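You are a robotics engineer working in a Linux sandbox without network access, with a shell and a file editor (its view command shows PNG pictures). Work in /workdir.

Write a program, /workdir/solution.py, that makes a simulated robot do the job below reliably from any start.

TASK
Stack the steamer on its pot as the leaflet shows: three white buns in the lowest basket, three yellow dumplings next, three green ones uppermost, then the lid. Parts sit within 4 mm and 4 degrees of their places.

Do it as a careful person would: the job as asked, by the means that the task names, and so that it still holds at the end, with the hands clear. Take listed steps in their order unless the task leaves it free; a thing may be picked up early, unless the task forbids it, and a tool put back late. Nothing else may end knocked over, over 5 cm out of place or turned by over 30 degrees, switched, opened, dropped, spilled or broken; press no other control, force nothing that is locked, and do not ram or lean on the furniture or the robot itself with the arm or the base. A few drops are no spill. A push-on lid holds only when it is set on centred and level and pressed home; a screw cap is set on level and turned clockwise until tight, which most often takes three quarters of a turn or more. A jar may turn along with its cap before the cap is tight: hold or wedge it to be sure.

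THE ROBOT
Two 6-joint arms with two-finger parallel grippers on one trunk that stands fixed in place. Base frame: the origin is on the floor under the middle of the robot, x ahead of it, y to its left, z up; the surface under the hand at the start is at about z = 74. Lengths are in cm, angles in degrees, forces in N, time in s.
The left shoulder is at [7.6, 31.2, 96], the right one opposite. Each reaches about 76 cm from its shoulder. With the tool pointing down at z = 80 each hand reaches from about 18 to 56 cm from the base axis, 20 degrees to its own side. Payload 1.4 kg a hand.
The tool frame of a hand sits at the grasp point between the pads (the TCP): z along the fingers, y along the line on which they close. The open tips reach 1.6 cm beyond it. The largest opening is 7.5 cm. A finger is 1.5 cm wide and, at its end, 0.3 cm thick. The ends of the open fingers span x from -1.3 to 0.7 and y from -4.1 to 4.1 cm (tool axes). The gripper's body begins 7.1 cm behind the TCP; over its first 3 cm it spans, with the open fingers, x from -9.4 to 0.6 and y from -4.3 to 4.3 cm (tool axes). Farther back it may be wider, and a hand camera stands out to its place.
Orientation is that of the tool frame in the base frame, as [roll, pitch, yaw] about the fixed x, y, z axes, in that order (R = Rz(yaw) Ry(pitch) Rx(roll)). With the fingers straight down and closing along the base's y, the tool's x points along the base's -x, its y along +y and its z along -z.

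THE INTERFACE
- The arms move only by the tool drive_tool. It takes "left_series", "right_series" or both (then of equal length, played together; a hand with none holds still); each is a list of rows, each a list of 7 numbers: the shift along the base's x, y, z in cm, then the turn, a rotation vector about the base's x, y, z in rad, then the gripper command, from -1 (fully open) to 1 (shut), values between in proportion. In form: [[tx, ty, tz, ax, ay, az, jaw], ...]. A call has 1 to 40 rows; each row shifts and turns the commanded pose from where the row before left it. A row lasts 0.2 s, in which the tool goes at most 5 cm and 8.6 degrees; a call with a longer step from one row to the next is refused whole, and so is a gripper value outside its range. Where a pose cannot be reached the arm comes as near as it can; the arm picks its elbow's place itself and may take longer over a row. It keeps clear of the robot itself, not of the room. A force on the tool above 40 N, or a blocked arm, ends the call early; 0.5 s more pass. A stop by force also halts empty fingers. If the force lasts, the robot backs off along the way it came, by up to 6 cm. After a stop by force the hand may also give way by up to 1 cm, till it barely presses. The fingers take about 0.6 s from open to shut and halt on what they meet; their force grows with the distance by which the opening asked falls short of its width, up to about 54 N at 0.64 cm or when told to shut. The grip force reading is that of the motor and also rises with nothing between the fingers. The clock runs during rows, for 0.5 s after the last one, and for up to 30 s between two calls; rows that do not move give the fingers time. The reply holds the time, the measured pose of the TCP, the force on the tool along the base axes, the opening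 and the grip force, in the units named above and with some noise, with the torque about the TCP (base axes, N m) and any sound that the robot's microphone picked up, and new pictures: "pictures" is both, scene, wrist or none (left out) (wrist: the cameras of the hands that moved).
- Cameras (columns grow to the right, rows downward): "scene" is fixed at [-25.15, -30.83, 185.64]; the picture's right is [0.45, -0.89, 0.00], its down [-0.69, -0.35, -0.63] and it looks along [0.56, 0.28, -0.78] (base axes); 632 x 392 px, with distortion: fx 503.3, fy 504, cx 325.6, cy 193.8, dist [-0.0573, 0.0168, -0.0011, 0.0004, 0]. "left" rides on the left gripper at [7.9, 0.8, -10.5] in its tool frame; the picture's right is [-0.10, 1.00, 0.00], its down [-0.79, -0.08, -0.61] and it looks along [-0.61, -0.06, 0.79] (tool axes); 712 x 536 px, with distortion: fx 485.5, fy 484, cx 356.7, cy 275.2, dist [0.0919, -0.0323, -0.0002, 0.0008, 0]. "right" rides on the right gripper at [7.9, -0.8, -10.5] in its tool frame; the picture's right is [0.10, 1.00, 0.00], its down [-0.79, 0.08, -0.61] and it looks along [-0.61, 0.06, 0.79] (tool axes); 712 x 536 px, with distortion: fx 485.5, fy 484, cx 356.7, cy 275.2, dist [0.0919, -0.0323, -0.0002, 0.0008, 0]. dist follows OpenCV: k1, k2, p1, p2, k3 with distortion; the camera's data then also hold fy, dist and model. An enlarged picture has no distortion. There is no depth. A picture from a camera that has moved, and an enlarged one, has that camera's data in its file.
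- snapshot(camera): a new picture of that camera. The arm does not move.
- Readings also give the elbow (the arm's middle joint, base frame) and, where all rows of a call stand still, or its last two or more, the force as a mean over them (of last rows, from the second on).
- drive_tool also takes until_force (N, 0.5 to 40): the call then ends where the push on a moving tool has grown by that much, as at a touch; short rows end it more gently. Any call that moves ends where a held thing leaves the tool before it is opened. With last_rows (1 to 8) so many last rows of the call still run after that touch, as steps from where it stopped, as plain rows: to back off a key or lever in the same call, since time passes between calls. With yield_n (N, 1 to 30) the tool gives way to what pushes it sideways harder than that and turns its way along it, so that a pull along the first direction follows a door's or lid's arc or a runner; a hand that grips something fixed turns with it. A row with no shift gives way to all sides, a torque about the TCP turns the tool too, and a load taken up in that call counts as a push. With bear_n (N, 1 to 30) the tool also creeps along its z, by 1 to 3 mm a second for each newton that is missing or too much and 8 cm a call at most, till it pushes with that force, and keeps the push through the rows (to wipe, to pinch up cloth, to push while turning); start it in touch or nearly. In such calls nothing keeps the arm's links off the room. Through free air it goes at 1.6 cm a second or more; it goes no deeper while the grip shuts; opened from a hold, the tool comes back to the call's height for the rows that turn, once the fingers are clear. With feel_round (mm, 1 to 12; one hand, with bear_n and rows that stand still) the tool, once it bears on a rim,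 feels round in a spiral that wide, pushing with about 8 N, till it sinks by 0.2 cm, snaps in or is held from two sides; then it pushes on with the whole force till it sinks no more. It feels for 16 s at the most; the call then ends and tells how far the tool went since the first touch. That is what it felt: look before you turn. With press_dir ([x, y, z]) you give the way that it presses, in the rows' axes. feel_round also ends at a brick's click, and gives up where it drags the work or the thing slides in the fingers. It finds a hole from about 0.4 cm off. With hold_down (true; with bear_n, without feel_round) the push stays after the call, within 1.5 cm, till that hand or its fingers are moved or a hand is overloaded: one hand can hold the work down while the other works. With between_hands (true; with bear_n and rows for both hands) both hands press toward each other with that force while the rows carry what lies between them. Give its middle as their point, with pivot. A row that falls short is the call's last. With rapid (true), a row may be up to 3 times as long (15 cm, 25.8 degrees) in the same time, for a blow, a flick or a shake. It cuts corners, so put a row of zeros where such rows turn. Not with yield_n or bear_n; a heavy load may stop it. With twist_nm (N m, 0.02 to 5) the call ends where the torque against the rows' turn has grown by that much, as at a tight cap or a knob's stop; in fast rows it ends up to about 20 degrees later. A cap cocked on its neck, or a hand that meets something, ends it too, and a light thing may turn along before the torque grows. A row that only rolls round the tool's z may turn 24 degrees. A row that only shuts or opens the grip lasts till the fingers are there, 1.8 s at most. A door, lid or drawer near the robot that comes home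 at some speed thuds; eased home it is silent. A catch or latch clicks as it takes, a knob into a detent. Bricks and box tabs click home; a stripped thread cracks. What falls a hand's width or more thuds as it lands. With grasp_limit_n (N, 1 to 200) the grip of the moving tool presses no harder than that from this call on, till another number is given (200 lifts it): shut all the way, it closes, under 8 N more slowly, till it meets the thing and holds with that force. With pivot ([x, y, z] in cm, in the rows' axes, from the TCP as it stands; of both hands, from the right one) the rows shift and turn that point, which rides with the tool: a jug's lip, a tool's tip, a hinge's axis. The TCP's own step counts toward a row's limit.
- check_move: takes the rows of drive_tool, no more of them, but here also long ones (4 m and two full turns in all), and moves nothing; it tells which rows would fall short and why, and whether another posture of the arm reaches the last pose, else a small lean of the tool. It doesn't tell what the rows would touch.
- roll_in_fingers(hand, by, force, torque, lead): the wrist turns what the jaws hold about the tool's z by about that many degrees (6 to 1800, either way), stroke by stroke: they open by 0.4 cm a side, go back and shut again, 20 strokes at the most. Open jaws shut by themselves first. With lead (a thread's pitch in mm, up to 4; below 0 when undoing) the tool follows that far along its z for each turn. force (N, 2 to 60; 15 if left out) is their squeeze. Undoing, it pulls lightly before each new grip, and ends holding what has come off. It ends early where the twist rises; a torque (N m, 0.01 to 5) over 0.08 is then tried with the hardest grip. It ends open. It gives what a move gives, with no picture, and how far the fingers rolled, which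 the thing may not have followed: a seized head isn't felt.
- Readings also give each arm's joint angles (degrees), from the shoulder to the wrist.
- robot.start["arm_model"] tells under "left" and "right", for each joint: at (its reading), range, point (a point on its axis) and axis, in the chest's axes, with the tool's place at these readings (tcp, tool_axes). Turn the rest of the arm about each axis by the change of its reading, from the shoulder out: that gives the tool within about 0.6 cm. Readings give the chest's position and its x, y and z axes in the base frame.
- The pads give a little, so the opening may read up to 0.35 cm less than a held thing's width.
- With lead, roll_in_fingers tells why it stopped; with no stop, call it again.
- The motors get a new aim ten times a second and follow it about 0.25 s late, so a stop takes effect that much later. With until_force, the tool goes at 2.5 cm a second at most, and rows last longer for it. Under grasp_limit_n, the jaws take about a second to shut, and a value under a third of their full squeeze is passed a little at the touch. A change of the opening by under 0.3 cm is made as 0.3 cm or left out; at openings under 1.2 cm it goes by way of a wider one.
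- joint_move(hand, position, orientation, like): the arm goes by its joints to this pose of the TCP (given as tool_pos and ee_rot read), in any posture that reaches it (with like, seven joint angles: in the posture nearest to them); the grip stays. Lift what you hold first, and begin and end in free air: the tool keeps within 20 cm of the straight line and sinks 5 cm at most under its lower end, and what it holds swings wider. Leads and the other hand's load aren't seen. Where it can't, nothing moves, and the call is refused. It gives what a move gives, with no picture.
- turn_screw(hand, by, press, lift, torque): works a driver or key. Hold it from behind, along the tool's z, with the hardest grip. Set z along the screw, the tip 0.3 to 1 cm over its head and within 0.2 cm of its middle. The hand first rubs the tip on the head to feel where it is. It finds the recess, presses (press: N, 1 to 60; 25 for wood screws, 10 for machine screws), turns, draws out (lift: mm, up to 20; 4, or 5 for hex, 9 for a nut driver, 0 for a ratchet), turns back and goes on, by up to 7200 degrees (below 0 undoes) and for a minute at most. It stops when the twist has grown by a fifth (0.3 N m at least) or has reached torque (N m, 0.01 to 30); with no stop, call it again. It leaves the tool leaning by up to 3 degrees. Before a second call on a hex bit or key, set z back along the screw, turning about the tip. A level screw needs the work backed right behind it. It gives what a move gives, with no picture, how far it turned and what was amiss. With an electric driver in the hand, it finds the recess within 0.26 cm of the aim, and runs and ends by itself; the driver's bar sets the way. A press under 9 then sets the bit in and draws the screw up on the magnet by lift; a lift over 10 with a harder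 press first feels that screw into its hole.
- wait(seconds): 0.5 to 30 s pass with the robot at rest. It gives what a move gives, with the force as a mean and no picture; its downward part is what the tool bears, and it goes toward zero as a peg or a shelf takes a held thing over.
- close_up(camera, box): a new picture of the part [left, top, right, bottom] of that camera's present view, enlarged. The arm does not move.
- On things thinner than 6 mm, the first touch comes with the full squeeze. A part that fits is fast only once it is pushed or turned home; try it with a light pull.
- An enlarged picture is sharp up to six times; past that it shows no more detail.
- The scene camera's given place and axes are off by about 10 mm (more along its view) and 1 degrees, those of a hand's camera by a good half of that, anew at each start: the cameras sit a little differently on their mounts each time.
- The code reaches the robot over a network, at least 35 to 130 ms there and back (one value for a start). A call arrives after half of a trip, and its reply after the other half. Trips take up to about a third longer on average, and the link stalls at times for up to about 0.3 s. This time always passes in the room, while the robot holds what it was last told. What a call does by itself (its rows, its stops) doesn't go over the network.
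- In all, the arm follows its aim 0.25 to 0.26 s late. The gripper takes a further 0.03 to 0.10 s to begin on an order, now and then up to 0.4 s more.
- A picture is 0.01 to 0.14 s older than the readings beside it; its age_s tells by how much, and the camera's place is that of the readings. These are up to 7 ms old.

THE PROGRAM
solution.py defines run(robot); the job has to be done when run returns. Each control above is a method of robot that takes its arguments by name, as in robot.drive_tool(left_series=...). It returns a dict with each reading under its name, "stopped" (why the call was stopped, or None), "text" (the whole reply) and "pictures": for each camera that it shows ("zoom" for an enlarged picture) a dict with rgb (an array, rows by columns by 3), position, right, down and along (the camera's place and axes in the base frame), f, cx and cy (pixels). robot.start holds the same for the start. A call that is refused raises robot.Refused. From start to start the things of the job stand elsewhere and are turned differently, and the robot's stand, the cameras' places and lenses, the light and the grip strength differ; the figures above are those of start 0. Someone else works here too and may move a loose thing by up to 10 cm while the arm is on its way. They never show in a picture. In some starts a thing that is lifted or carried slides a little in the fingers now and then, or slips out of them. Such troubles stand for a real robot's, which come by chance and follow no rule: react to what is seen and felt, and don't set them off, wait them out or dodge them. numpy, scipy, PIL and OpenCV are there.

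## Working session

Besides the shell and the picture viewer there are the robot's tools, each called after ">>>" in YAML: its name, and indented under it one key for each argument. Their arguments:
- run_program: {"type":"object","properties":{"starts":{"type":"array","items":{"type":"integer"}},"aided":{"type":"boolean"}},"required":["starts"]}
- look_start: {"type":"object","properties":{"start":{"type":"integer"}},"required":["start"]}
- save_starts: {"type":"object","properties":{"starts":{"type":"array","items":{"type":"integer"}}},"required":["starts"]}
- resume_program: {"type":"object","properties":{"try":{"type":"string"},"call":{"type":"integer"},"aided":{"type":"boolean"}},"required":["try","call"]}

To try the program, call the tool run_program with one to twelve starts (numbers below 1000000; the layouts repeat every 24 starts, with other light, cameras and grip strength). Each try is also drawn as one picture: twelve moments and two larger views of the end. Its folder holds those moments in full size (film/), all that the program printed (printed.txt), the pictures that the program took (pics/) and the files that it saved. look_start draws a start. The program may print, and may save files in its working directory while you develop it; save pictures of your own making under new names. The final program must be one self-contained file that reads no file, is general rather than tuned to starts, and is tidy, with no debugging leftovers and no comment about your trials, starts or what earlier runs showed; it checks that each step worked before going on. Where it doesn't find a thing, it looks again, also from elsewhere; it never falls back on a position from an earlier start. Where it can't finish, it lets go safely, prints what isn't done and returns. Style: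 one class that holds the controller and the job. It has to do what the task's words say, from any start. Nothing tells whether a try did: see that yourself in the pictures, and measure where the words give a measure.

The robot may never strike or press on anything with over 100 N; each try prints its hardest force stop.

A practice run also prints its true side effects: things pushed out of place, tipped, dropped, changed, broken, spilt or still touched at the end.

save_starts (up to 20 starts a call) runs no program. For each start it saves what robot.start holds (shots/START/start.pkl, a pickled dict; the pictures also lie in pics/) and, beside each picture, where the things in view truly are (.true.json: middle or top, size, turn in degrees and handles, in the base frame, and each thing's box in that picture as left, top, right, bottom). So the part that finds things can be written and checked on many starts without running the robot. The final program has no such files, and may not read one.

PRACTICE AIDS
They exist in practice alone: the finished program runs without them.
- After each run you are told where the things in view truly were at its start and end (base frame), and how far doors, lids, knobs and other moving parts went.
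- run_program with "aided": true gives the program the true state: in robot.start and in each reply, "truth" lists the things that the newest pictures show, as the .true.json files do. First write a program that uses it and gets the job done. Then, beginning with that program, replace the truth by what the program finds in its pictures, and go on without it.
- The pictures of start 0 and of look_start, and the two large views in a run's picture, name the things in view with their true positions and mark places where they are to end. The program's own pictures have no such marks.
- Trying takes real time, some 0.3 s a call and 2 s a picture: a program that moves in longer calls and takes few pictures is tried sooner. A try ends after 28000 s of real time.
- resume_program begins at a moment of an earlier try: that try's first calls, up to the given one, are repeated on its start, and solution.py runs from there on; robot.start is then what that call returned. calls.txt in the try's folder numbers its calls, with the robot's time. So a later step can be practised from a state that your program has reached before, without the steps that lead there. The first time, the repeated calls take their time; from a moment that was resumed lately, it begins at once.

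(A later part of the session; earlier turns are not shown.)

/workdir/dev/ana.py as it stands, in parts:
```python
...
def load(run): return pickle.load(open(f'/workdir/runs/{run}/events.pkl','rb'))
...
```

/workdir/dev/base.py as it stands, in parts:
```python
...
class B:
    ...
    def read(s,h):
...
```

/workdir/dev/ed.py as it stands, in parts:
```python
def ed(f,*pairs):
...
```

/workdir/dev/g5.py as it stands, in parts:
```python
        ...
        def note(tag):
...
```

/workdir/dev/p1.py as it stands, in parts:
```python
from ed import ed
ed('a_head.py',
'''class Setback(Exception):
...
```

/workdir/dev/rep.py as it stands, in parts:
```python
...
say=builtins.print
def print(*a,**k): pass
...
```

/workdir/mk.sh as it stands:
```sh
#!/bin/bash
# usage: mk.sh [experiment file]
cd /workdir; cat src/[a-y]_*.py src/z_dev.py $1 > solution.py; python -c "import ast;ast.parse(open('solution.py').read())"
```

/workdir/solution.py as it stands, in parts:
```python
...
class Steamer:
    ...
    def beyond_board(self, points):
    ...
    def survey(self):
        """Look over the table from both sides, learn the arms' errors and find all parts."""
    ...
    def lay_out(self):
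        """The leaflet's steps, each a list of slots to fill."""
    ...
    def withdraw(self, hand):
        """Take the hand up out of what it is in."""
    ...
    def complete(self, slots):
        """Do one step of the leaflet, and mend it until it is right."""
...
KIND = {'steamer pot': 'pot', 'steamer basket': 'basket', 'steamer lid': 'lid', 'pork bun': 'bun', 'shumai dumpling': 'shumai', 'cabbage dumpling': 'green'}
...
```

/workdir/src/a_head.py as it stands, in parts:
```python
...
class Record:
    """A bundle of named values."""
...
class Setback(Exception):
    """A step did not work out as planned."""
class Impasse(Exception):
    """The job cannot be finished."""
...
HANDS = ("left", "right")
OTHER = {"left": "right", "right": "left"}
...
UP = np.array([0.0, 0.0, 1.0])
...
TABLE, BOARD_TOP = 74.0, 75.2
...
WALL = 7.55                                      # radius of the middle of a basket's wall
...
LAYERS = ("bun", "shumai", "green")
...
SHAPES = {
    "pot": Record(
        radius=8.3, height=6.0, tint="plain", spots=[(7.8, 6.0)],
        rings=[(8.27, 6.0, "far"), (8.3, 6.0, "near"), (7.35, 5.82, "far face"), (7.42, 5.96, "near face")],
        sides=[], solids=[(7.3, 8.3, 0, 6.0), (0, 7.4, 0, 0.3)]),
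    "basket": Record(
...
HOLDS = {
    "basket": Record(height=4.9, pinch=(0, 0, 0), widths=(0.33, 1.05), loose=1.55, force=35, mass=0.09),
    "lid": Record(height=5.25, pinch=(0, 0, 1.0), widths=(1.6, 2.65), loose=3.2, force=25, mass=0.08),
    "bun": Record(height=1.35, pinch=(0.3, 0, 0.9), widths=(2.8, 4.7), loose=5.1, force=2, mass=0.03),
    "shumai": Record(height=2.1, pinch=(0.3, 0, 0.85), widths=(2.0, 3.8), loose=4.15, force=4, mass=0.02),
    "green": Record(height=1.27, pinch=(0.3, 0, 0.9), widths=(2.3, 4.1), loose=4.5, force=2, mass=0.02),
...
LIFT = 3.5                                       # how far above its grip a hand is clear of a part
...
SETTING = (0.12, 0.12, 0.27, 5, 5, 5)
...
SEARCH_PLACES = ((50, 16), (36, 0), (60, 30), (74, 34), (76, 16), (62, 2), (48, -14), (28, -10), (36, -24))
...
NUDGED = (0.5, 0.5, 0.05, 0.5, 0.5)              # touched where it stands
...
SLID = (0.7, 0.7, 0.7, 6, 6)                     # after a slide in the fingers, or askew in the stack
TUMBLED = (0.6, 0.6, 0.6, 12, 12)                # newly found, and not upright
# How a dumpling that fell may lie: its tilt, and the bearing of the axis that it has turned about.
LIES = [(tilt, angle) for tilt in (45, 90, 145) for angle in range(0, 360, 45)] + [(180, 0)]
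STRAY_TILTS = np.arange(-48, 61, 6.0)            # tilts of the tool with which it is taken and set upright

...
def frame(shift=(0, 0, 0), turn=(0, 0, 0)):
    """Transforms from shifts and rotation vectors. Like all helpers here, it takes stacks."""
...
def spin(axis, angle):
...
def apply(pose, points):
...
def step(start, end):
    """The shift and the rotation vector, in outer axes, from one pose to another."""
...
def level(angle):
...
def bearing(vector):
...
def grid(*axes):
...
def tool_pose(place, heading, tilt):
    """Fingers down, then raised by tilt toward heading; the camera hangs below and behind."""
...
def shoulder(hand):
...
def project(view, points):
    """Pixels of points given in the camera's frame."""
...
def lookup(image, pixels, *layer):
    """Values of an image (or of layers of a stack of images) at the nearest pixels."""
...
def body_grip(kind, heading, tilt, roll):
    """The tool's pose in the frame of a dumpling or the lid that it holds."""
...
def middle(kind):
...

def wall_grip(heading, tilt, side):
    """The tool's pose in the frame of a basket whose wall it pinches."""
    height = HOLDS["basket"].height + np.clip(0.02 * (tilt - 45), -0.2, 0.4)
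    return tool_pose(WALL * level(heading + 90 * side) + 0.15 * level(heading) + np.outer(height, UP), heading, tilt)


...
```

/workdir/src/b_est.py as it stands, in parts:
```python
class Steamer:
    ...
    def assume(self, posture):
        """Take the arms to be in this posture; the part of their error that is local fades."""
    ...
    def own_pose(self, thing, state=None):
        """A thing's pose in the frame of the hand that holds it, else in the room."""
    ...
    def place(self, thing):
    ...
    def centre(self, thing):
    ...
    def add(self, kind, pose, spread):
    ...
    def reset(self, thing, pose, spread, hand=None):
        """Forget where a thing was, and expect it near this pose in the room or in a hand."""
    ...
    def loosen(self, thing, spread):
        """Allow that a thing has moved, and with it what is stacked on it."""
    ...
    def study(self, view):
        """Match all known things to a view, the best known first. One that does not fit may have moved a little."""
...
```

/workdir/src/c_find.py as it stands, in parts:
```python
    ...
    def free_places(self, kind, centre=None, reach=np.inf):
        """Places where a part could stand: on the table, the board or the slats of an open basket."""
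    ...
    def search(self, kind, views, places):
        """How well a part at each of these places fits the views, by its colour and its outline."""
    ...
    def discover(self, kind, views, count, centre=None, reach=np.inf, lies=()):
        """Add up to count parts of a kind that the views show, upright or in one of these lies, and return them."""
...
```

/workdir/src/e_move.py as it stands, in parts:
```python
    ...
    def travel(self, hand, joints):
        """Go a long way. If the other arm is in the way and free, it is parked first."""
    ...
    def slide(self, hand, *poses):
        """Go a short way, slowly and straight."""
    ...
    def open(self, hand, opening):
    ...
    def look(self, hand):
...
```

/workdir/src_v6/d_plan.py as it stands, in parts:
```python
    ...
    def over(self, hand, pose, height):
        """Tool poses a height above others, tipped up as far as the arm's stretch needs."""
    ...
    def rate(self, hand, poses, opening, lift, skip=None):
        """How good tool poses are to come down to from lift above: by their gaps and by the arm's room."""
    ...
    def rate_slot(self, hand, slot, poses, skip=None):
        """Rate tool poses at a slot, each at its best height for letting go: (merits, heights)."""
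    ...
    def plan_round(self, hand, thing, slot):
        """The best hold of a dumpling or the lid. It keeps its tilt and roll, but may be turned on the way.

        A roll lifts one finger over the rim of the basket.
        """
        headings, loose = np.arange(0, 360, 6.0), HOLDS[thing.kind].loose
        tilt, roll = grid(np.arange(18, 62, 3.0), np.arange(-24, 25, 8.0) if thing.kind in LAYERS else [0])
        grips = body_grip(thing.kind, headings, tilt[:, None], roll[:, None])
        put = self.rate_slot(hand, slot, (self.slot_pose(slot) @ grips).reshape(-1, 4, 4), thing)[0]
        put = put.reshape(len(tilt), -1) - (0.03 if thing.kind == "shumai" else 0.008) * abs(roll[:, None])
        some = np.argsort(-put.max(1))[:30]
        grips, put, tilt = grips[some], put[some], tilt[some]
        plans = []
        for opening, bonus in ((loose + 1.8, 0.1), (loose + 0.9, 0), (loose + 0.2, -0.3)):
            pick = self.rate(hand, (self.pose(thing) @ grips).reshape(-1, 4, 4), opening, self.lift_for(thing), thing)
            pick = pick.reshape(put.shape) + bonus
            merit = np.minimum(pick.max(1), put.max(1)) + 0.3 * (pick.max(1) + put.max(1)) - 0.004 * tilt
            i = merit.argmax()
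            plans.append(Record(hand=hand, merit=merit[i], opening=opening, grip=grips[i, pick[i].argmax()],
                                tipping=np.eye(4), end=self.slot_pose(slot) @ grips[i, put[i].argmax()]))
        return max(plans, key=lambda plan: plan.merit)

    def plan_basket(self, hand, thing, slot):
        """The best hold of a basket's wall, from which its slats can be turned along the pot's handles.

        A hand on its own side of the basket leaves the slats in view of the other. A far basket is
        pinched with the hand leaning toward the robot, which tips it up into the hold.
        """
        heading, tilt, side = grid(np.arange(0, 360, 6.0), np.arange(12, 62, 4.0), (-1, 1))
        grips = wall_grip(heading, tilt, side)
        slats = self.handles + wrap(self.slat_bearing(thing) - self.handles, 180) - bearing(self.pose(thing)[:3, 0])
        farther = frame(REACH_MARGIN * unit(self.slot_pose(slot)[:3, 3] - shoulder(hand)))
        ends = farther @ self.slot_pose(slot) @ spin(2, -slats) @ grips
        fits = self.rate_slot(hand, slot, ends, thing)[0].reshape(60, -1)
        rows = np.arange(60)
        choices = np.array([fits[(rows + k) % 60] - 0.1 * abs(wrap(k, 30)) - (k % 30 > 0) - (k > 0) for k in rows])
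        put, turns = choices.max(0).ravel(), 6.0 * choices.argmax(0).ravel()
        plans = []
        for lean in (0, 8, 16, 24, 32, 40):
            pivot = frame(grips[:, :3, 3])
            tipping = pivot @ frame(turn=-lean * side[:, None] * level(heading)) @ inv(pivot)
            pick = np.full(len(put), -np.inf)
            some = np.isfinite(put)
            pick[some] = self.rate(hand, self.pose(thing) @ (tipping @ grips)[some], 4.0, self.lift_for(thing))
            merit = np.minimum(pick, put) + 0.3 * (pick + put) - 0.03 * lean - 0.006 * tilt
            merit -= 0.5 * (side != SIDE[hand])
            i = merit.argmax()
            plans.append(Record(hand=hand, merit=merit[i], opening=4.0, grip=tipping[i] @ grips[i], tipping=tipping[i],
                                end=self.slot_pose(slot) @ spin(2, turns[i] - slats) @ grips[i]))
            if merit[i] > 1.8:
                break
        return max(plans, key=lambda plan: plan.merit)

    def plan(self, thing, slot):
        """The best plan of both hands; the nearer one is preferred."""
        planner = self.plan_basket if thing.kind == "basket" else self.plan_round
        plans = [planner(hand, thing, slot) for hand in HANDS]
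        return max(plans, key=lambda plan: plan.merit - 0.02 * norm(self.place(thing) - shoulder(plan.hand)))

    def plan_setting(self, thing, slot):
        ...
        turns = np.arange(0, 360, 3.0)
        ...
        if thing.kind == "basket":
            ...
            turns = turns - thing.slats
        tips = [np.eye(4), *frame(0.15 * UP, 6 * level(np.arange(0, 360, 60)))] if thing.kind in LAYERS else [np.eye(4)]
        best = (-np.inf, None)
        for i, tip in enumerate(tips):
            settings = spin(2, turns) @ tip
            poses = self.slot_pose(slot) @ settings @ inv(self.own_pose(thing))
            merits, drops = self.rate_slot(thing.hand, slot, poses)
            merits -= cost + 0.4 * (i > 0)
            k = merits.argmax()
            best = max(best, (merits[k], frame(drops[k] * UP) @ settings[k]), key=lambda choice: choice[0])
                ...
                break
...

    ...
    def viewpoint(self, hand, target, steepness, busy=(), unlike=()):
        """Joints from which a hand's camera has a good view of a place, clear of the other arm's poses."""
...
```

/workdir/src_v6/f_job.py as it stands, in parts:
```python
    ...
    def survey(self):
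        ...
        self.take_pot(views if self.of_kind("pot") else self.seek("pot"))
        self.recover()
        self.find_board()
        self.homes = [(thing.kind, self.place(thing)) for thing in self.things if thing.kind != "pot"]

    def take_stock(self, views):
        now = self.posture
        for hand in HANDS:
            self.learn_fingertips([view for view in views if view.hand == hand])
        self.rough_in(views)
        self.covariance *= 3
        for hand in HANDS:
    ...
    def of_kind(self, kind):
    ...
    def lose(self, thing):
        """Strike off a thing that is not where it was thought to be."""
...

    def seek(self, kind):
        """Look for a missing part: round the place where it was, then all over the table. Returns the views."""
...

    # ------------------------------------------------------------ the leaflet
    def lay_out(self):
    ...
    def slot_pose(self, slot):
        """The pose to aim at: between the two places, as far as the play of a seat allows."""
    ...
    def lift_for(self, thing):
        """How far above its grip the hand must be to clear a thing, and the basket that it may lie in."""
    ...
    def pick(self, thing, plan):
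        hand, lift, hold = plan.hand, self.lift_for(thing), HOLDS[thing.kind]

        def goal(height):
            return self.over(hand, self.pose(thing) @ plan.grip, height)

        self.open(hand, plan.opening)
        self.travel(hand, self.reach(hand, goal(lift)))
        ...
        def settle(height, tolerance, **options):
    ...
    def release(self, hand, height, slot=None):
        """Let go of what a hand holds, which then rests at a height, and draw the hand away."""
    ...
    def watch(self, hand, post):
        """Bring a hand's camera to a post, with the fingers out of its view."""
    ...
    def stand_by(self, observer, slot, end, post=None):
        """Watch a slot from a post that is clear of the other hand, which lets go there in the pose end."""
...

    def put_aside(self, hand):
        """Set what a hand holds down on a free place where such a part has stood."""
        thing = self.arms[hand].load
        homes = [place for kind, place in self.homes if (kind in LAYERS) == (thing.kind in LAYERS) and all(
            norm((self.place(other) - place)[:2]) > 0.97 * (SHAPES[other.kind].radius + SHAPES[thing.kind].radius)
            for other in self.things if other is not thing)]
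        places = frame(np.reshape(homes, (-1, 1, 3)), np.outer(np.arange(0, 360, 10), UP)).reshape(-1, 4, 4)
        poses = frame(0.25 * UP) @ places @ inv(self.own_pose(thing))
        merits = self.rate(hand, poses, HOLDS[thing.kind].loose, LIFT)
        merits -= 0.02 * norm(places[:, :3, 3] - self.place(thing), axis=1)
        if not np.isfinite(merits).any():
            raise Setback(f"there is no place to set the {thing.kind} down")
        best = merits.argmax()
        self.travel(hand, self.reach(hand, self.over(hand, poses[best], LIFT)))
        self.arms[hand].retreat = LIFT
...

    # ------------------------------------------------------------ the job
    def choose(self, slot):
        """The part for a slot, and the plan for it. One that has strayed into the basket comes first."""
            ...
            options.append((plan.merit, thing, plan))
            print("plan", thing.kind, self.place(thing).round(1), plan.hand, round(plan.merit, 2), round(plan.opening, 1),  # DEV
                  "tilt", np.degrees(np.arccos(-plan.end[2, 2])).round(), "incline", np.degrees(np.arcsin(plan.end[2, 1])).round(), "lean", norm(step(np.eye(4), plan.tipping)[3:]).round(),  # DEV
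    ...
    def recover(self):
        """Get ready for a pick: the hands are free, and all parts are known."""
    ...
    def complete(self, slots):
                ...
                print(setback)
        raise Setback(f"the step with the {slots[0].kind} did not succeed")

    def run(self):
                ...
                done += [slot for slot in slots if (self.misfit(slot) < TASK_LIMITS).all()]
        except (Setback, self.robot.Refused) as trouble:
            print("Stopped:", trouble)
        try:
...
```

View /workdir/dev/t.png

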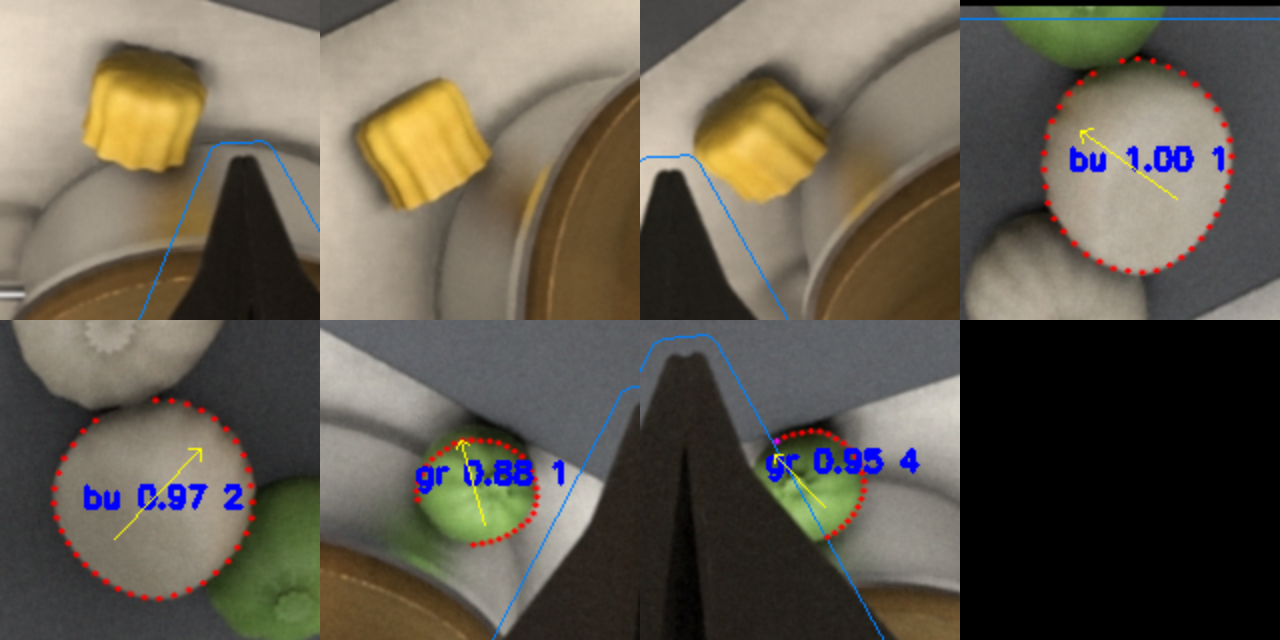

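```bash
cd /workdir/dev; cat > t22.py <<'EOF'
from rep import *
import rep
rep.print=say
S,views,kind,xy=pickle.load(open('case_031_36_468.pkl','rb'))
pl=S.free_places(kind,np.array(xy),8); sc=S.search(kind,views,pl); say(len(pl),sc.max(),pl[sc.argmax()],[(t.kind,S.place(t).round(1)) for t in S.things])
for v in views:
    px=project(v,apply(inv(v.pose),[(*xy,76.3)])); say(px,lookup(v.tints['golden'],px),lookup(v.clear,px),v.tints['golden'].sum())
for f in sorted(glob.glob('case_*.pkl')):
    S,views,kind,xy=pickle.load(open(f,'rb')); S.discover(kind,views,1,np.array(xy),8,LIES)
EOF
timeout 500 python3 t22.py
```

```text
1104 0.28868554829339144 [61.15  4.75 85.39] [('basket', array([61.9,  3.9, 84.2])), ('basket', array([ 47.1, -14.3,  74. ])), ('basket', array([62. ,  3.8, 79.2])), ('lid', array([27.7, -8.2, 74. ])), ('pot', array([62. ,  3.7, 74. ])), ('green', array([46.9, 19.8, 75.2])), ('green', array([52.8, 25.5, 75.2])), ('green', array([42.2,  6.8, 75.2])), ('shumai', array([35. ,  8.5, 75.2])), ('shumai', array([64.4,  1.3, 85.4])), ('bun', array([64.4,  1.1, 80.4])), ('bun', array([58.4,  3. , 80.7])), ('bun', array([62.9,  7.4, 80.4])), ('shumai', array([51.9,  6.6, 74. ]))]
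[[337.84 229.3 ]] [ True] [1] 3699
[[365.1  253.98]] [ True] [1] 10708
[[443.92 224.26]] [ True] [1] 13109
discover bun [57.65 22.95 75.2 ] 0.68 | 0.56 0/13 | 0.80 145/-176 | 0.80 144/-175 | 0.80 146/-175 | 0.79 145/-173 | 0.77 37/9 [1. 1.]
discover green [58.35 11.4  74.  ] 0.68 | 0.65 0/11 | 0.76 155/-144 | 0.75 105/12 | 0.75 33/-37 | 0.73 56/124 | 0.73 106/-43 [0.94 0.95]
```

```bash
cd /workdir/dev; cat > p2.py <<'EOF'
from ed import ed
ed('a_head.py',
'''LIES = [(tilt, angle) for tilt in (45, 90, 145) for angle in range(0, 360, 45)] + [(180, 0)]
''','''LIES = [(0, 0), (180, 0)] + [(tilt, angle) for tilt in (90, 145) for angle in range(0, 360, 45)]
''')
ed('d_plan.py',
'''        A roll lifts one finger over the rim of the basket.
        """''','''        A roll lifts one finger over the rim of the basket. A shumai's straight sides are taken without it.
        """''',
'''        grips, put, tilt = grips[some], put[some], tilt[some]
''','''        ends, put, tilt, roll = self.slot_pose(slot) @ grips[some], put[some], tilt[some], roll[some]
        grips = body_grip(thing.kind, headings, tilt[:, None], roll[:, None] * (thing.kind != "shumai"))
''',
'''            plans.append(Record(hand=hand, merit=merit[i], opening=opening, grip=grips[i, pick[i].argmax()],
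                                tipping=np.eye(4), end=self.slot_pose(slot) @ grips[i, put[i].argmax()]))
        return max(plans, key=lambda plan: plan.merit)
''','''            plans.append(Record(hand=hand, merit=merit[i], opening=opening, grip=grips[i, pick[i].argmax()],
                                tipping=np.eye(4), end=ends[i, put[i].argmax()]))
        return max(plans, key=lambda plan: plan.merit)

    def free_homes(self, thing):
        """The places where parts like this one have stood, and nothing else stands now."""
        homes = np.array([place for kind, place in self.homes if (kind in LAYERS) == (thing.kind in LAYERS)])
        for other in self.things:
            if other is not thing:
                apart = norm(homes[:, :2] - self.place(other)[:2], axis=1)
                homes = homes[apart > 0.97 * (SHAPES[other.kind].radius + SHAPES[thing.kind].radius)]
        return homes

    def rate_homes(self, hand, thing, centre):
        """For each tilt, the best tool pose to let go of a dumpling on its board: (poses, merits).

        centre is the dumpling's middle in the tool's frame. Near homes leave the next hold more freedom.
        """
        homes = self.free_homes(thing) + (SHAPES[thing.kind].radius + 0.3) * UP
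        if not len(homes):
            raise Setback(f"there is no place to set the {thing.kind} down")
        index, heading = grid(np.arange(len(homes)), np.arange(0, 360, 12.0))
        poses = tool_pose(homes[index], heading, STRAY_TILTS[:, None]) @ frame(np.negative(centre))
        merits = self.rate(hand, poses.reshape(-1, 4, 4), HOLDS[thing.kind].loose + 0.8, LIFT, thing)
        merits = np.minimum(merits.reshape(poses.shape[:2]), 1) - 0.03 * norm(homes[index] - shoulder(hand), axis=1)
        return poses[np.arange(len(poses)), merits.argmax(1)], merits.max(1)

    def plan_stray(self, hand, thing):
        """The best hold of a dumpling that is tipped or hard to get at, to set it on its board, upright if it can be."""
        hold = HOLDS[thing.kind]
        heading, tilt, roll = grid(np.arange(0, 360, 9.0), STRAY_TILTS, (-20, -10, 0, 10, 20))
        poses = tool_pose(self.centre(thing), heading, tilt) @ spin(2, roll) @ frame(np.negative(hold.pinch))
        axes = self.pose(thing)[:3, 2] @ poses[:, :3, :3]
        ends, put = self.rate_homes(hand, thing, hold.pinch)
        put = (put - leaning_cost(axes @ ends[:, 2, :3].T)).max(1) - abs(axes[:, 1]) - 0.005 * abs(roll)
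        plans = []
        for opening, bonus in ((hold.loose + 1.4, 0), (hold.loose + 0.4, -0.3)):
            merit = np.minimum(self.rate(hand, poses, opening, self.lift_for(thing), thing), 0.9) + bonus + put
            plans.append(Record(hand=hand, merit=merit.max() - 3, opening=opening, tipping=np.eye(4), end=None,
                                grip=inv(self.pose(thing)) @ poses[merit.argmax()]))
            i = merit.argmax(); plans[-1].note = dict(head=heading[i], tilt=tilt[i], roll=roll[i], askew=np.degrees(np.arcsin(axes[i, 1])).round(), put=put[i].round(2))  # DEV
        return max(plans, key=lambda plan: plan.merit)

    def plan_aside(self, thing):
        """The best tool pose in which to let go of a held thing at a free home."""
        held = self.own_pose(thing)
        if thing.kind in LAYERS:
            poses, merits = self.rate_homes(thing.hand, thing, apply(held, [middle(thing.kind)])[0])
            merits -= leaning_cost((poses @ held)[:, 2, 2])
        else:
            places = frame(self.free_homes(thing)[:, None] + 0.25 * UP, np.outer(np.arange(0, 360, 10), UP))
            poses = places.reshape(-1, 4, 4) @ inv(held)
            merits = self.rate(thing.hand, poses, HOLDS[thing.kind].loose, LIFT)
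            merits -= 0.02 * norm(poses[:, :3, 3] - self.place(thing), axis=1)
        if not np.isfinite(merits).any():
            raise Setback(f"there is no place to set the {thing.kind} down")
        print("   aside", merits.max().round(2), step(np.eye(4), poses[merits.argmax()]).round(1), "lean", np.degrees(np.arccos((poses[merits.argmax()] @ held)[2, 2])).round())  # DEV
        return poses[merits.argmax()]
''',
'''        """The best plan of both hands; the nearer one is preferred."""
        planner = self.plan_basket if thing.kind == "basket" else self.plan_round
        plans = [planner(hand, thing, slot) for hand in HANDS]
''','''        """The best plan of both hands; the nearer one is preferred. A plan without an end is for a stray."""
        planner = self.plan_basket if thing.kind == "basket" else self.plan_round
        plans = [planner(hand, thing, slot) for hand in HANDS if self.pose(thing)[2, 2] > 0.97]
        if thing.kind != "basket" and thing.kind in LAYERS and not any(plan.merit > -0.3 for plan in plans):
            plans += [self.plan_stray(hand, thing) for hand in HANDS]
''',
'''        tips = [np.eye(4), *frame(0.15 * UP, 6 * level(np.arange(0, 360, 60)))] if thing.kind in LAYERS else [np.eye(4)]
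        best = (-np.inf, None)
        for i, tip in enumerate(tips):
            settings = spin(2, turns) @ tip
            poses = self.slot_pose(slot) @ settings @ inv(self.own_pose(thing))
            merits, drops = self.rate_slot(thing.hand, slot, poses)
            merits -= cost + 0.4 * (i > 0)
''','''        tips = [(tilt, angle) for tilt in (6, 11) for angle in range(0, 360, 60) if thing.kind in LAYERS]
        best = (-np.inf, None)
        for tilt, angle in [(0, 0), *tips]:
            settings = spin(2, turns) @ frame(0.025 * tilt * UP, tilt * level(angle))
            poses = self.slot_pose(slot) @ settings @ inv(self.own_pose(thing))
            merits, drops = self.rate_slot(thing.hand, slot, poses)
            merits -= cost + 0.065 * tilt
''')
ed('d_plan.py','''        plans = [planner(hand, thing, slot) for hand in HANDS if self.pose(thing)[2, 2] > 0.97]
        if thing.kind != "basket" and thing.kind in LAYERS and not any(plan.merit > -0.3 for plan in plans):
''','''        tipped = thing.kind in LAYERS and self.pose(thing)[2, 2] < 0.98
        plans = [planner(hand, thing, slot) for hand in HANDS if not tipped]
        if thing.kind in LAYERS and not any(np.isfinite(plan.merit) for plan in plans):
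''')
ed('a_head.py','''def wall_grip(''','''def leaning_cost(uprightness):
    """How bad it is to let go of a dumpling that leans, by the cosine of its tilt. A little does not matter."""
    return np.interp(np.degrees(np.arccos(np.clip(uprightness, -1, 1))), (0, 30, 70, 180), (0, 0.3, 2, 4))


def wall_grip(''')
s=open('/workdir/src/f_job.py').read()
ed('f_job.py',s[s.index('    def seek('):s.index('    # ------------------------------------------------------------ the leaflet')],
'''    def peer(self, target, steepness, views):
        """Add a view of a place to others, from somewhere else than they were taken, if there is such a post."""
        last = views[-1].hand if views else None
        for hand in sorted(HANDS, key=lambda name: norm(target - shoulder(name)) + 15 * (name == last)):
            with suppress(Setback):
                self.watch(hand, self.viewpoint(hand, target, steepness, unlike=[view.pose[:3, 3] for view in views]))
                views.append(self.look(hand))
                return

    def seek(self, kind):
        """Look for a missing part: round the place where it was, then all over the table. Returns its views."""
        targets = [(np.array([x, y, TABLE]), steepness, np.inf) for steepness in (60, 80) for x, y in SEARCH_PLACES]
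        if kind in self.last_places:
            place = self.last_places.pop(kind)
            below = [self.place(t)[2] for t in self.things if norm((self.place(t) - place)[:2]) < WALL]
            targets[:0] = [(np.array([*place[:2], max(below, default=TABLE) + 2]), 65, 20)] * 3
        views, tried = [], np.full((1, 3), np.inf)
        for target, steepness, reach in targets:
            self.peer(target, steepness, views)
            places = self.free_places(kind, target, reach)
            scores = self.search(kind, views[-8:], places) * (cdist(places, tried).min(1) > 2)
            print("seek", kind, target.round(1), scores.max(initial=0).round(2), len(places) and places[scores.argmax()].round(1))  # DEV
            if scores.max(initial=0) > 0.5:
                tried, close = np.vstack([tried, places[scores.argmax()]]), []
                for steepness in (70, 50, 40, 40) if kind in LAYERS else (60, 50):
                    self.peer(tried[-1] + middle(kind), steepness, close)
                now = self.posture
                found = self.discover(kind, close, 1, tried[-1], 3, LIES if kind in LAYERS else ())
                for view in close if found else ():
                    self.study(view)
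                self.assume(now)
                if found:
                    return close
                views += close
        raise Impasse(f"a {kind} is not to be found")

''',
'''        hand, lift, hold = plan.hand, self.lift_for(thing), HOLDS[thing.kind]

        def goal(height):
            return self.over(hand, self.pose(thing) @ plan.grip, height)
''','''        hand, lift, hold = plan.hand, self.lift_for(thing), HOLDS[thing.kind]
        grasp = frame(-self.centre(thing)) @ self.pose(thing) @ plan.grip

        def goal(height):
            return self.over(hand, frame(self.centre(thing)) @ grasp, height)
''',
s[s.index('    def put_aside('):s.index('    # ------------------------------------------------------------ the job')],
'''    def put_aside(self, hand):
        """Set what a hand holds down at a free home. A dumpling may roll there, so it has to be found anew."""
        thing = self.arms[hand].load
        pose = self.plan_aside(thing)
        self.travel(hand, self.reach(hand, self.over(hand, pose, LIFT)))
        self.arms[hand].retreat = LIFT
        self.slide(hand, self.over(hand, pose, 0.8))
        self.settle(hand, pose, SETTING)
        self.release(hand, BOARD_TOP if thing.kind in LAYERS else TABLE)
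        self.loosen(thing, NUDGED)
        if thing.kind in LAYERS:
            self.lose(thing)

''',
'''            print("plan", thing.kind''','''            if plan.end is None: print("plan stray", thing.kind, self.centre(thing).round(1), plan.hand, round(plan.merit, 2), round(plan.opening, 1), plan.note)  # DEV
            if plan.end is not None: print("plan", thing.kind''',
'''        self.recover()
        thing, plan = self.choose(slot)
        post = self.stand_by(OTHER[plan.hand], slot, plan.end)
        self.pick(thing, plan)
        self.put(thing, slot, post)
''','''        self.recover()
        thing, plan = self.choose(slot)
        if plan.end is None:
            self.pick(thing, plan)
            self.put_aside(plan.hand)
            raise Setback(f"a stray {thing.kind} had to go back to the board first")
        post = self.stand_by(OTHER[plan.hand], slot, plan.end)
        self.pick(thing, plan)
        self.put(thing, slot, post)
''',
'''        except (Setback, self.robot.Refused) as trouble:
            print("Stopped:", trouble)''','''        except (Setback, Impasse, self.robot.Refused) as trouble:
            print("Stopped:", trouble)''',
'''        raise Setback(f"the step with the {slots[0].kind} did not succeed")''','''        raise Impasse(f"the step with the {slots[0].kind} did not succeed")''')
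EOF
python3 p2.py; cat > t23.py <<'EOF'
from rep import *
import rep, time
rep.print=say
S,views,kind,xy=pickle.load(open('case_033_39_119.pkl','rb'))
S.homes=[(t.kind,S.place(t)) for t in S.things if t.kind!='pot']+[('bun',np.array([61.5,23.5,75.2]))]
say([(k,p.round(1)) for k,p in S.homes if k in LAYERS])
buns=S.of_kind('bun')
for arm in S.arms.values(): arm.load=None
for label,drop,places in (('one home',[],[(61.5,23.5,75.2)]),('three homes',buns,[(57,21,75.2),(42.5,14,75.2),(66,30,74),(52.3,5,74),(48,0,74)])):
    for t in drop: S.things.remove(t)
    for place in places:
        for az in range(0,360,90):
            t=S.add('bun',frame(np.array(place)+1.2*middle('bun'),146*level(az-90.))@frame(-middle('bun')),TUMBLED)
            t0=time.time(); P=[S.plan_stray(h,t) for h in HANDS]; p=max(P,key=lambda p:p.merit)
            out='%s %s axis %.0f %s %.2f %s %.1fs'%(label,place,bearing(S.pose(t)[:3,2]),p.hand,p.merit+3,{k:float(v) for k,v in p.note.items()},time.time()-t0); say(out,end='')
            if np.isfinite(p.merit):
                S.reset(t,inv(p.grip),SLID,p.hand); S.plan_aside(t)
            else: say()
            S.things.remove(t)
EOF
timeout 550 python3 t23.py
```

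```text
[('green', array([49.5, 20. , 75.2])), ('green', array([55.1, 25.9, 75.2])), ('green', array([45.4,  6.9, 75.2])), ('shumai', array([51.1, 12.8, 75.2])), ('shumai', array([38.1,  8.3, 75.2])), ('shumai', array([60.9, 31.8, 75.2])), ('bun', array([43.9, 14.2, 75.2])), ('bun', array([56.9, 18.7, 75.2])), ('bun', array([61.5, 23.5, 75.2]))]
one home (61.5, 23.5, 75.2) axis -180 left -1.63 {'head': 342.0, 'tilt': 60.0, 'roll': -10.0, 'askew': 0.0, 'put': -2.53} 1.0s   aside -2.48 [ 61.3  24.1  78.5 132.3 -96.1  28.1] lean 63.0
one home (61.5, 23.5, 75.2) axis -90 left -2.35 {'head': 54.0, 'tilt': 42.0, 'roll': -10.0, 'askew': -10.0, 'put': -3.25} 0.9s   aside -3.03 [ 61.3  24.1  78.5 132.3 -96.1  28.1] lean 85.0
one home (61.5, 23.5, 75.2) axis -0 left -2.48 {'head': 0.0, 'tilt': 18.0, 'roll': 0.0, 'askew': -0.0, 'put': -3.38} 1.0s   aside -3.38 [ 61.3  24.1  78.5  73.6 101.3 -42.5] lean 104.0
one home (61.5, 23.5, 75.2) axis 90 left -1.41 {'head': 108.0, 'tilt': -42.0, 'roll': 10.0, 'askew': -0.0, 'put': -1.76} 0.9s   aside -1.7 [ 61.3  24.1  78.5  73.6 101.3 -42.5] lean 45.0
three homes (57, 21, 75.2) axis -180 left -1.15 {'head': 342.0, 'tilt': 60.0, 'roll': 10.0, 'askew': -20.0, 'put': -2.05} 2.0s   aside -1.66 [  44.4   14.8   78.4   59.4 -133.3   19.3] lean 54.0
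three homes (57, 21, 75.2) axis -90 left -1.10 {'head': 63.0, 'tilt': 54.0, 'roll': -10.0, 'askew': -5.0, 'put': -2.0} 2.1s   aside -1.87 [ 43.8  15.1  78.2 104.7 -94.3  46.6] lean 47.0
three homes (57, 21, 75.2) axis -0 left -2.08 {'head': 0.0, 'tilt': 12.0, 'roll': 10.0, 'askew': 4.0, 'put': -2.98} 1.9s   aside -2.86 [ 43.2  14.2  78.5   0.  120.    0. ] lean 98.0
three homes (57, 21, 75.2) axis 90 left -0.69 {'head': 288.0, 'tilt': 60.0, 'roll': 10.0, 'askew': -0.0, 'put': -1.59} 1.9s   aside -1.54 [ 43.8  15.1  78.2 104.7 -94.3  46.6] lean 39.0
three homes (42.5, 14, 75.2) axis -180 left -0.69 {'head': 342.0, 'tilt': 60.0, 'roll': -10.0, 'askew': 0.0, 'put': -1.59} 3.4s   aside -1.54 [ 43.8  15.1  78.2 104.7 -94.3  46.6] lean 39.0
three homes (42.5, 14, 75.2) axis -90 right -0.93 {'head': 108.0, 'tilt': 54.0, 'roll': 10.0, 'askew': -0.0, 'put': -1.83} 3.4s   aside -1.78 [ 43.   14.4  78.2 159.3 -16.7  70.9] lean 45.0
three homes (42.5, 14, 75.2) axis -0 left -1.47 {'head': 54.0, 'tilt': -36.0, 'roll': 10.0, 'askew': -18.0, 'put': -2.37} 3.4s   aside -2.0 [ 43.2  14.2  78.5   0.  120.    0. ] lean 62.0
three homes (42.5, 14, 75.2) axis 90 left -0.21 {'head': 99.0, 'tilt': -48.0, 'roll': 0.0, 'askew': -5.0, 'put': -1.1} 3.3s   aside -1.01 [ 43.2  14.2  78.5   0.  120.    0. ] lean 39.0
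three homes (66, 30, 74) axis -180 left -0.94 {'head': 342.0, 'tilt': 54.0, 'roll': -10.0, 'askew': 0.0, 'put': -1.84} 0.6s   aside -1.79 [ 43.8  15.1  78.2 104.7 -94.3  46.6] lean 45.0
three homes (66, 30, 74) axis -90 left -2.41 {'head': 342.0, 'tilt': 54.0, 'roll': -10.0, 'askew': -25.0, 'put': -3.31} 0.6s   aside -2.84 [  44.4   14.8   78.4   59.4 -133.3   19.3] lean 97.0
three homes (66, 30, 74) axis -0 left -2.49 {'head': 342.0, 'tilt': 30.0, 'roll': -20.0, 'askew': 8.0, 'put': -3.39} 0.6s   aside -3.14 [ 43.2  14.2  78.5   0.  120.    0. ] lean 114.0
three homes (66, 30, 74) axis 90 left -2.17 {'head': 324.0, 'tilt': 54.0, 'roll': -10.0, 'askew': 37.0, 'put': -3.07} 0.7s   aside -2.42 [  44.4   14.8   78.4   59.4 -133.3   19.3] lean 74.0
three homes (52.3, 5, 74) axis -180 right -1.33 {'head': 0.0, 'tilt': 42.0, 'roll': 0.0, 'askew': -0.0, 'put': -2.23} 1.3s   aside -2.23 [ 43.   14.4  78.2 159.3 -16.7  70.9] lean 56.0
three homes (52.3, 5, 74) axis -90 left -2.57 {'head': 9.0, 'tilt': 42.0, 'roll': 0.0, 'askew': -34.0, 'put': -3.35} 1.3s   aside -2.8 [  44.4   14.8   78.4   59.4 -133.3   19.3] lean 95.0
three homes (52.3, 5, 74) axis -0 left -2.39 {'head': 0.0, 'tilt': 36.0, 'roll': 0.0, 'askew': -0.0, 'put': -3.29} 1.3s   aside -3.29 [ 43.2  14.2  78.5   0.  120.    0. ] lean 122.0
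three homes (52.3, 5, 74) axis 90 left -2.23 {'head': 333.0, 'tilt': 42.0, 'roll': 0.0, 'askew': 30.0, 'put': -3.13} 1.3s   aside -2.63 [  44.4   14.8   78.4   59.4 -133.3   19.3] lean 86.0
three homes (48, 0, 74) axis -180 left -1.48 {'head': 342.0, 'tilt': 42.0, 'roll': -10.0, 'askew': -0.0, 'put': -2.35} 2.2s   aside -2.3 [ 43.8  15.1  78.2 104.7 -94.3  46.6] lean 57.0
three homes (48, 0, 74) axis -90 right -1.44 {'head': 108.0, 'tilt': 42.0, 'roll': 10.0, 'askew': 0.0, 'put': -2.34} 2.2s   aside -2.28 [ 43.   14.4  78.2 159.3 -16.7  70.9] lean 57.0
three homes (48, 0, 74) axis -0 left -2.26 {'head': 342.0, 'tilt': 18.0, 'roll': -20.0, 'askew': 4.0, 'put': -3.12} 2.2s   aside -2.94 [ 43.2  14.2  78.5   0.  120.    0. ] lean 103.0
three homes (48, 0, 74) axis 90 left -1.20 {'head': 288.0, 'tilt': 48.0, 'roll': 10.0, 'askew': 0.0, 'put': -2.1} 2.2s   aside -2.04 [ 43.8  15.1  78.2 104.7 -94.3  46.6] lean 51.0
```

```bash
cd /workdir/dev; cat > g6.py <<'EOF'

def EXPERIMENT(S):
    R = S.robot
    seed = int(abs(R.start['left_tool_pos'][0] * 100 + R.start['right_tool_pos'][1] * 100)); rng = np.random.default_rng(seed)
    steps = S.lay_out(); S.survey(); S.complete(steps[0])
    def true(kind, place):
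        c = [t for t in R.last['truth'] if KIND.get(t['name']) == kind]
        t = min(c, key=lambda t: norm(np.array(t['centre'][:2]) - place[:2] - S.gauge[:2]))
        return np.r_[np.array(t['centre']) - S.gauge, t['tilt']].round(1)
    for trial in range(5):
        kind = LAYERS[(seed + trial) % 3]
        thing = min(S.of_kind(kind), key=lambda t: norm(S.place(t) - (40, 10, 75)))
        print('=== TRIAL', trial, kind, R.n)
        try:
            grips = body_grip(kind, np.arange(0, 360, 6.0), np.array([54, 48, 42])[:, None], 0).reshape(-1, 4, 4)
            ms = [S.rate(h, S.pose(thing) @ grips, 6, LIFT, thing) for h in HANDS]
            k = int(ms[1].max() > ms[0].max() + .3); hand = HANDS[k]
            S.pick(thing, Record(hand=hand, opening=6, grip=grips[np.argmax(np.minimum(ms[k], .7) - .001 * np.arange(len(grips)))], tipping=np.eye(4), end=None))
            for _ in range(200):
                place = S.place(S.base.thing) + (rng.uniform(-22, -4), rng.uniform(-12, 16), 0); place[2] = 76
                if apply(inv(S.board), [place])[0, 1] * np.sign(apply(inv(S.board), [S.place(S.base.thing)])[0, 1]) < 0: continue
                if any(norm((S.place(t) - place)[:2]) < SHAPES[t.kind].radius + 2.8 for t in S.things if t is not thing): continue
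                poses = tool_pose(place + 5 * UP, rng.uniform(0, 360, 40), rng.uniform(-62, -50 if kind != 'shumai' else -20, 40))
                m = S.rate(hand, poses, 6, LIFT, thing)
                if m.max() > .7: break
            pose = poses[m.argmax()]
            S.travel(hand, S.reach(hand, S.over(hand, pose, LIFT))); S.slide(hand, pose); S.arms[hand].retreat = LIFT
            S.open(hand, 6); S.lose(thing); S.withdraw(hand)
            print('dropped at', place.round(1), true(kind, place))
            for cycle in range(5):
                known = list(S.things); S.recover()
                new = [t for t in S.things if t not in known and t.kind == kind]
                thing = new[-1] if new else thing
                print('FOUND', cycle, kind, R.n, S.centre(thing).round(1), 'tilt %.0f' % np.degrees(np.arccos(min(1, S.pose(thing)[2, 2]))), 'true', true(kind, S.centre(thing)))
                if S.pose(thing)[2, 2] > .98 and S.beyond_board(S.place(thing)[None])[0] < -1: break
                plan = max([S.plan_stray(h, thing) for h in HANDS], key=lambda p: p.merit)
                print('plan', plan.hand, round(plan.merit + 3, 2), plan.opening, {k: float(v) for k, v in plan.note.items()})
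                if not np.isfinite(plan.merit): break
                try:
                    S.pick(thing, plan); S.put_aside(plan.hand)
                except Setback as s: print('SETBACK', s)
        except (Setback, Impasse) as s:
            print('FAILED', s)
            if isinstance(s, Impasse): break
            S.recover()
EOF
cd ..; ./mk.sh dev/g6.py; python3 -c "import ast;ast.parse(open('solution.py').read())"
```

```text
(no output)
```

>>> run_program:
  starts: [1,2,3]
  aided: true

```text
start 1: the program ran to its end; ended at 1106 s after 590 calls; force stops 0; side effects: none; picture: runs/034_start1/film.png
truly, at the start (base frame, cm): steamer pot middle [63.3, 3.9, 77.0], turned -135.0 degrees; steamer basket middle [73.8, 38.1, 76.9], turned -141.0 degrees; pork bun middle [61.4, 23.5, 76.9], turned -98.0 degrees; pork bun middle [42.0, 14.3, 76.9], turned 102.0 degrees; pork bun middle [55.3, 18.0, 76.9], turned -18.0 degrees; steamer basket middle [80.6, 16.4, 76.9], turned -136.0 degrees; shumai dumpling middle [36.0, 8.7, 76.8], turned -178.0 degrees; shumai dumpling middle [60.2, 30.9, 76.8], turned -138.0 degrees; shumai dumpling middle [49.3, 12.5, 76.8], turned 62.0 degrees; steamer basket middle [49.0, -12.2, 76.9], turned -95.0 degrees; cabbage dumpling middle [54.2, 25.3, 76.8], turned -58.0 degrees; cabbage dumpling middle [43.2, 6.9, 76.8], turned 142.0 degrees; cabbage dumpling middle [48.1, 19.8, 76.8], turned 22.0 degrees; steamer lid middle [30.2, -7.6, 76.9], turned -135.0 degrees; dumpling board middle [50.2, 17.5, 74.6], turned -138.0 degrees; knurled nut middle [15.7, -44.0, 74.7], turned -135.0 degrees
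truly, at the end (base frame, cm): steamer pot middle [63.3, 3.9, 77.0], turned -135.0 degrees; steamer basket middle [63.3, 3.9, 82.1], turned -136.0 degrees; pork bun middle [61.4, 23.5, 76.9], turned -98.0 degrees; pork bun middle [40.9, 13.5, 76.9], turned 49.0 degrees; pork bun middle [55.3, 18.0, 76.9], turned -18.0 degrees; steamer basket middle [80.6, 16.4, 76.9], turned -136.0 degrees; shumai dumpling middle [35.7, 8.5, 76.8], turned -86.0 degrees; shumai dumpling middle [60.2, 30.9, 76.8], turned -138.0 degrees; shumai dumpling middle [49.3, 12.5, 76.8], turned 62.0 degrees; steamer basket middle [49.2, -13.1, 76.9], turned -96.0 degrees; cabbage dumpling middle [54.2, 25.3, 76.8], turned -58.0 degrees; cabbage dumpling middle [39.8, 6.2, 76.8], turned 45.0 degrees; cabbage dumpling middle [46.7, 17.1, 76.8], turned 25.0 degrees; steamer lid middle [30.2, -7.6, 76.9], turned -135.0 degrees; dumpling board middle [50.2, 17.5, 74.6], turned -138.0 degrees; steamer leaflet middle [77.7, -19.1, 87.3], turned -128.0 degrees
calls 590 clock 1105.8 cpu 143

start 2: the program ran to its end; ended at 1248 s after 654 calls; force stops 0; side effects: st jade1 broken; picture: runs/034_start2/film.png
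truly, at the start (base frame, cm): steamer pot middle [63.3, 3.9, 77.0], turned -135.0 degrees; steamer basket middle [74.3, 38.6, 76.9], turned -136.0 degrees; pork bun middle [61.6, 23.4, 76.9], turned -96.0 degrees; pork bun middle [42.5, 13.8, 76.9], turned 104.0 degrees; pork bun middle [55.7, 17.8, 76.9], turned -16.0 degrees; steamer basket middle [80.1, 15.5, 76.9], turned -135.0 degrees; shumai dumpling middle [36.6, 8.2, 76.8], turned -176.0 degrees; shumai dumpling middle [60.3, 30.8, 76.8], turned -136.0 degrees; shumai dumpling middle [49.8, 12.1, 76.8], turned 64.0 degrees; steamer basket middle [47.8, -14.8, 76.9], turned -96.0 degrees; cabbage dumpling middle [54.4, 25.1, 76.8], turned -56.0 degrees; cabbage dumpling middle [43.8, 6.5, 76.8], turned 144.0 degrees; cabbage dumpling middle [48.5, 19.5, 76.8], turned 24.0 degrees; steamer lid middle [29.3, -7.3, 76.9], turned -129.0 degrees; dumpling board middle [50.6, 17.2, 74.6], turned -136.0 degrees
truly, at the end (base frame, cm): steamer pot middle [63.3, 3.9, 77.0], turned -135.0 degrees; steamer basket middle [63.4, 3.9, 82.1], turned -135.0 degrees; pork bun middle [61.6, 23.4, 76.9], turned -96.0 degrees; pork bun middle [35.0, 6.7, 76.9], turned -56.0 degrees; pork bun middle [55.7, 17.8, 76.9], turned -16.0 degrees; steamer basket middle [80.1, 15.5, 76.9], turned -135.0 degrees; shumai dumpling middle [54.2, 1.2, 75.8], turned -61.0 degrees; shumai dumpling middle [60.3, 30.8, 76.8], turned -136.0 degrees; shumai dumpling middle [49.7, 12.1, 76.8], turned 63.0 degrees; steamer basket middle [47.8, -14.8, 76.9], turned -96.0 degrees; cabbage dumpling middle [54.4, 25.1, 76.8], turned -56.0 degrees; cabbage dumpling middle [41.3, 4.4, 76.7], turned 164.0 degrees; cabbage dumpling middle [48.4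, 19.5, 76.8], turned 24.0 degrees; steamer lid middle [29.3, -7.3, 76.9], turned -129.0 degrees; dumpling board middle [50.6, 17.2, 74.6], turned -136.0 degrees
calls 654 clock 1247.8 cpu 160

start 3: the program ran to its end; ended at 1328 s after 700 calls; force stops 0; side effects: none; picture: runs/034_start3/film.png
truly, at the start (base frame, cm): steamer pot middle [63.3, 3.9, 77.0], turned -135.0 degrees; steamer basket middle [75.1, 40.1, 76.9], turned -137.0 degrees; pork bun middle [61.9, 22.7, 76.9], turned -95.0 degrees; pork bun middle [43.0, 12.6, 76.9], turned 105.0 degrees; pork bun middle [56.1, 16.9, 76.9], turned -15.0 degrees; steamer basket middle [79.0, 20.0, 76.9], turned -138.0 degrees; shumai dumpling middle [37.2, 6.8, 76.8], turned -175.0 degrees; shumai dumpling middle [60.4, 30.0, 76.8], turned -135.0 degrees; shumai dumpling middle [50.3, 11.1, 76.8], turned 65.0 degrees; steamer basket middle [46.4, -16.3, 76.9], turned -82.0 degrees; cabbage dumpling middle [54.6, 24.2, 76.8], turned -55.0 degrees; cabbage dumpling middle [44.5, 5.3, 76.8], turned 145.0 degrees; cabbage dumpling middle [48.8, 18.4, 76.8], turned 25.0 degrees; steamer lid middle [26.2, -9.6, 76.9], turned -131.0 degrees; dumpling board middle [51.0, 16.2, 74.6], turned -135.0 degrees; knurled nut middle [15.7, -44.0, 74.7], turned -135.0 degrees
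truly, at the end (base frame, cm): steamer pot middle [63.3, 3.9, 77.0], turned -135.0 degrees; steamer basket middle [63.5, 4.1, 82.1], turned -135.0 degrees; pork bun middle [61.9, 22.7, 76.9], turned -95.0 degrees; pork bun middle [42.7, 13.3, 76.9], turned 96.0 degrees; pork bun middle [56.1, 16.9, 76.9], turned -15.0 degrees; steamer basket middle [79.0, 20.0, 76.9], turned -138.0 degrees; shumai dumpling middle [36.1, 6.6, 76.8], turned -9.0 degrees; shumai dumpling middle [60.4, 30.0, 76.8], turned -135.0 degrees; shumai dumpling middle [50.3, 11.1, 76.8], turned 65.0 degrees; steamer basket middle [46.4, -16.3, 76.9], turned -82.0 degrees; cabbage dumpling middle [54.6, 24.2, 76.8], turned -55.0 degrees; cabbage dumpling middle [44.4, 5.3, 76.8], turned -97.0 degrees; cabbage dumpling middle [48.8, 18.4, 76.8], turned 25.0 degrees; steamer lid middle [21.8, -18.3, 76.9], turned -134.0 degrees; dumpling board middle [51.0, 16.2, 74.6], turned -135.0 degrees
calls 700 clock 1327.8 cpu 154
```

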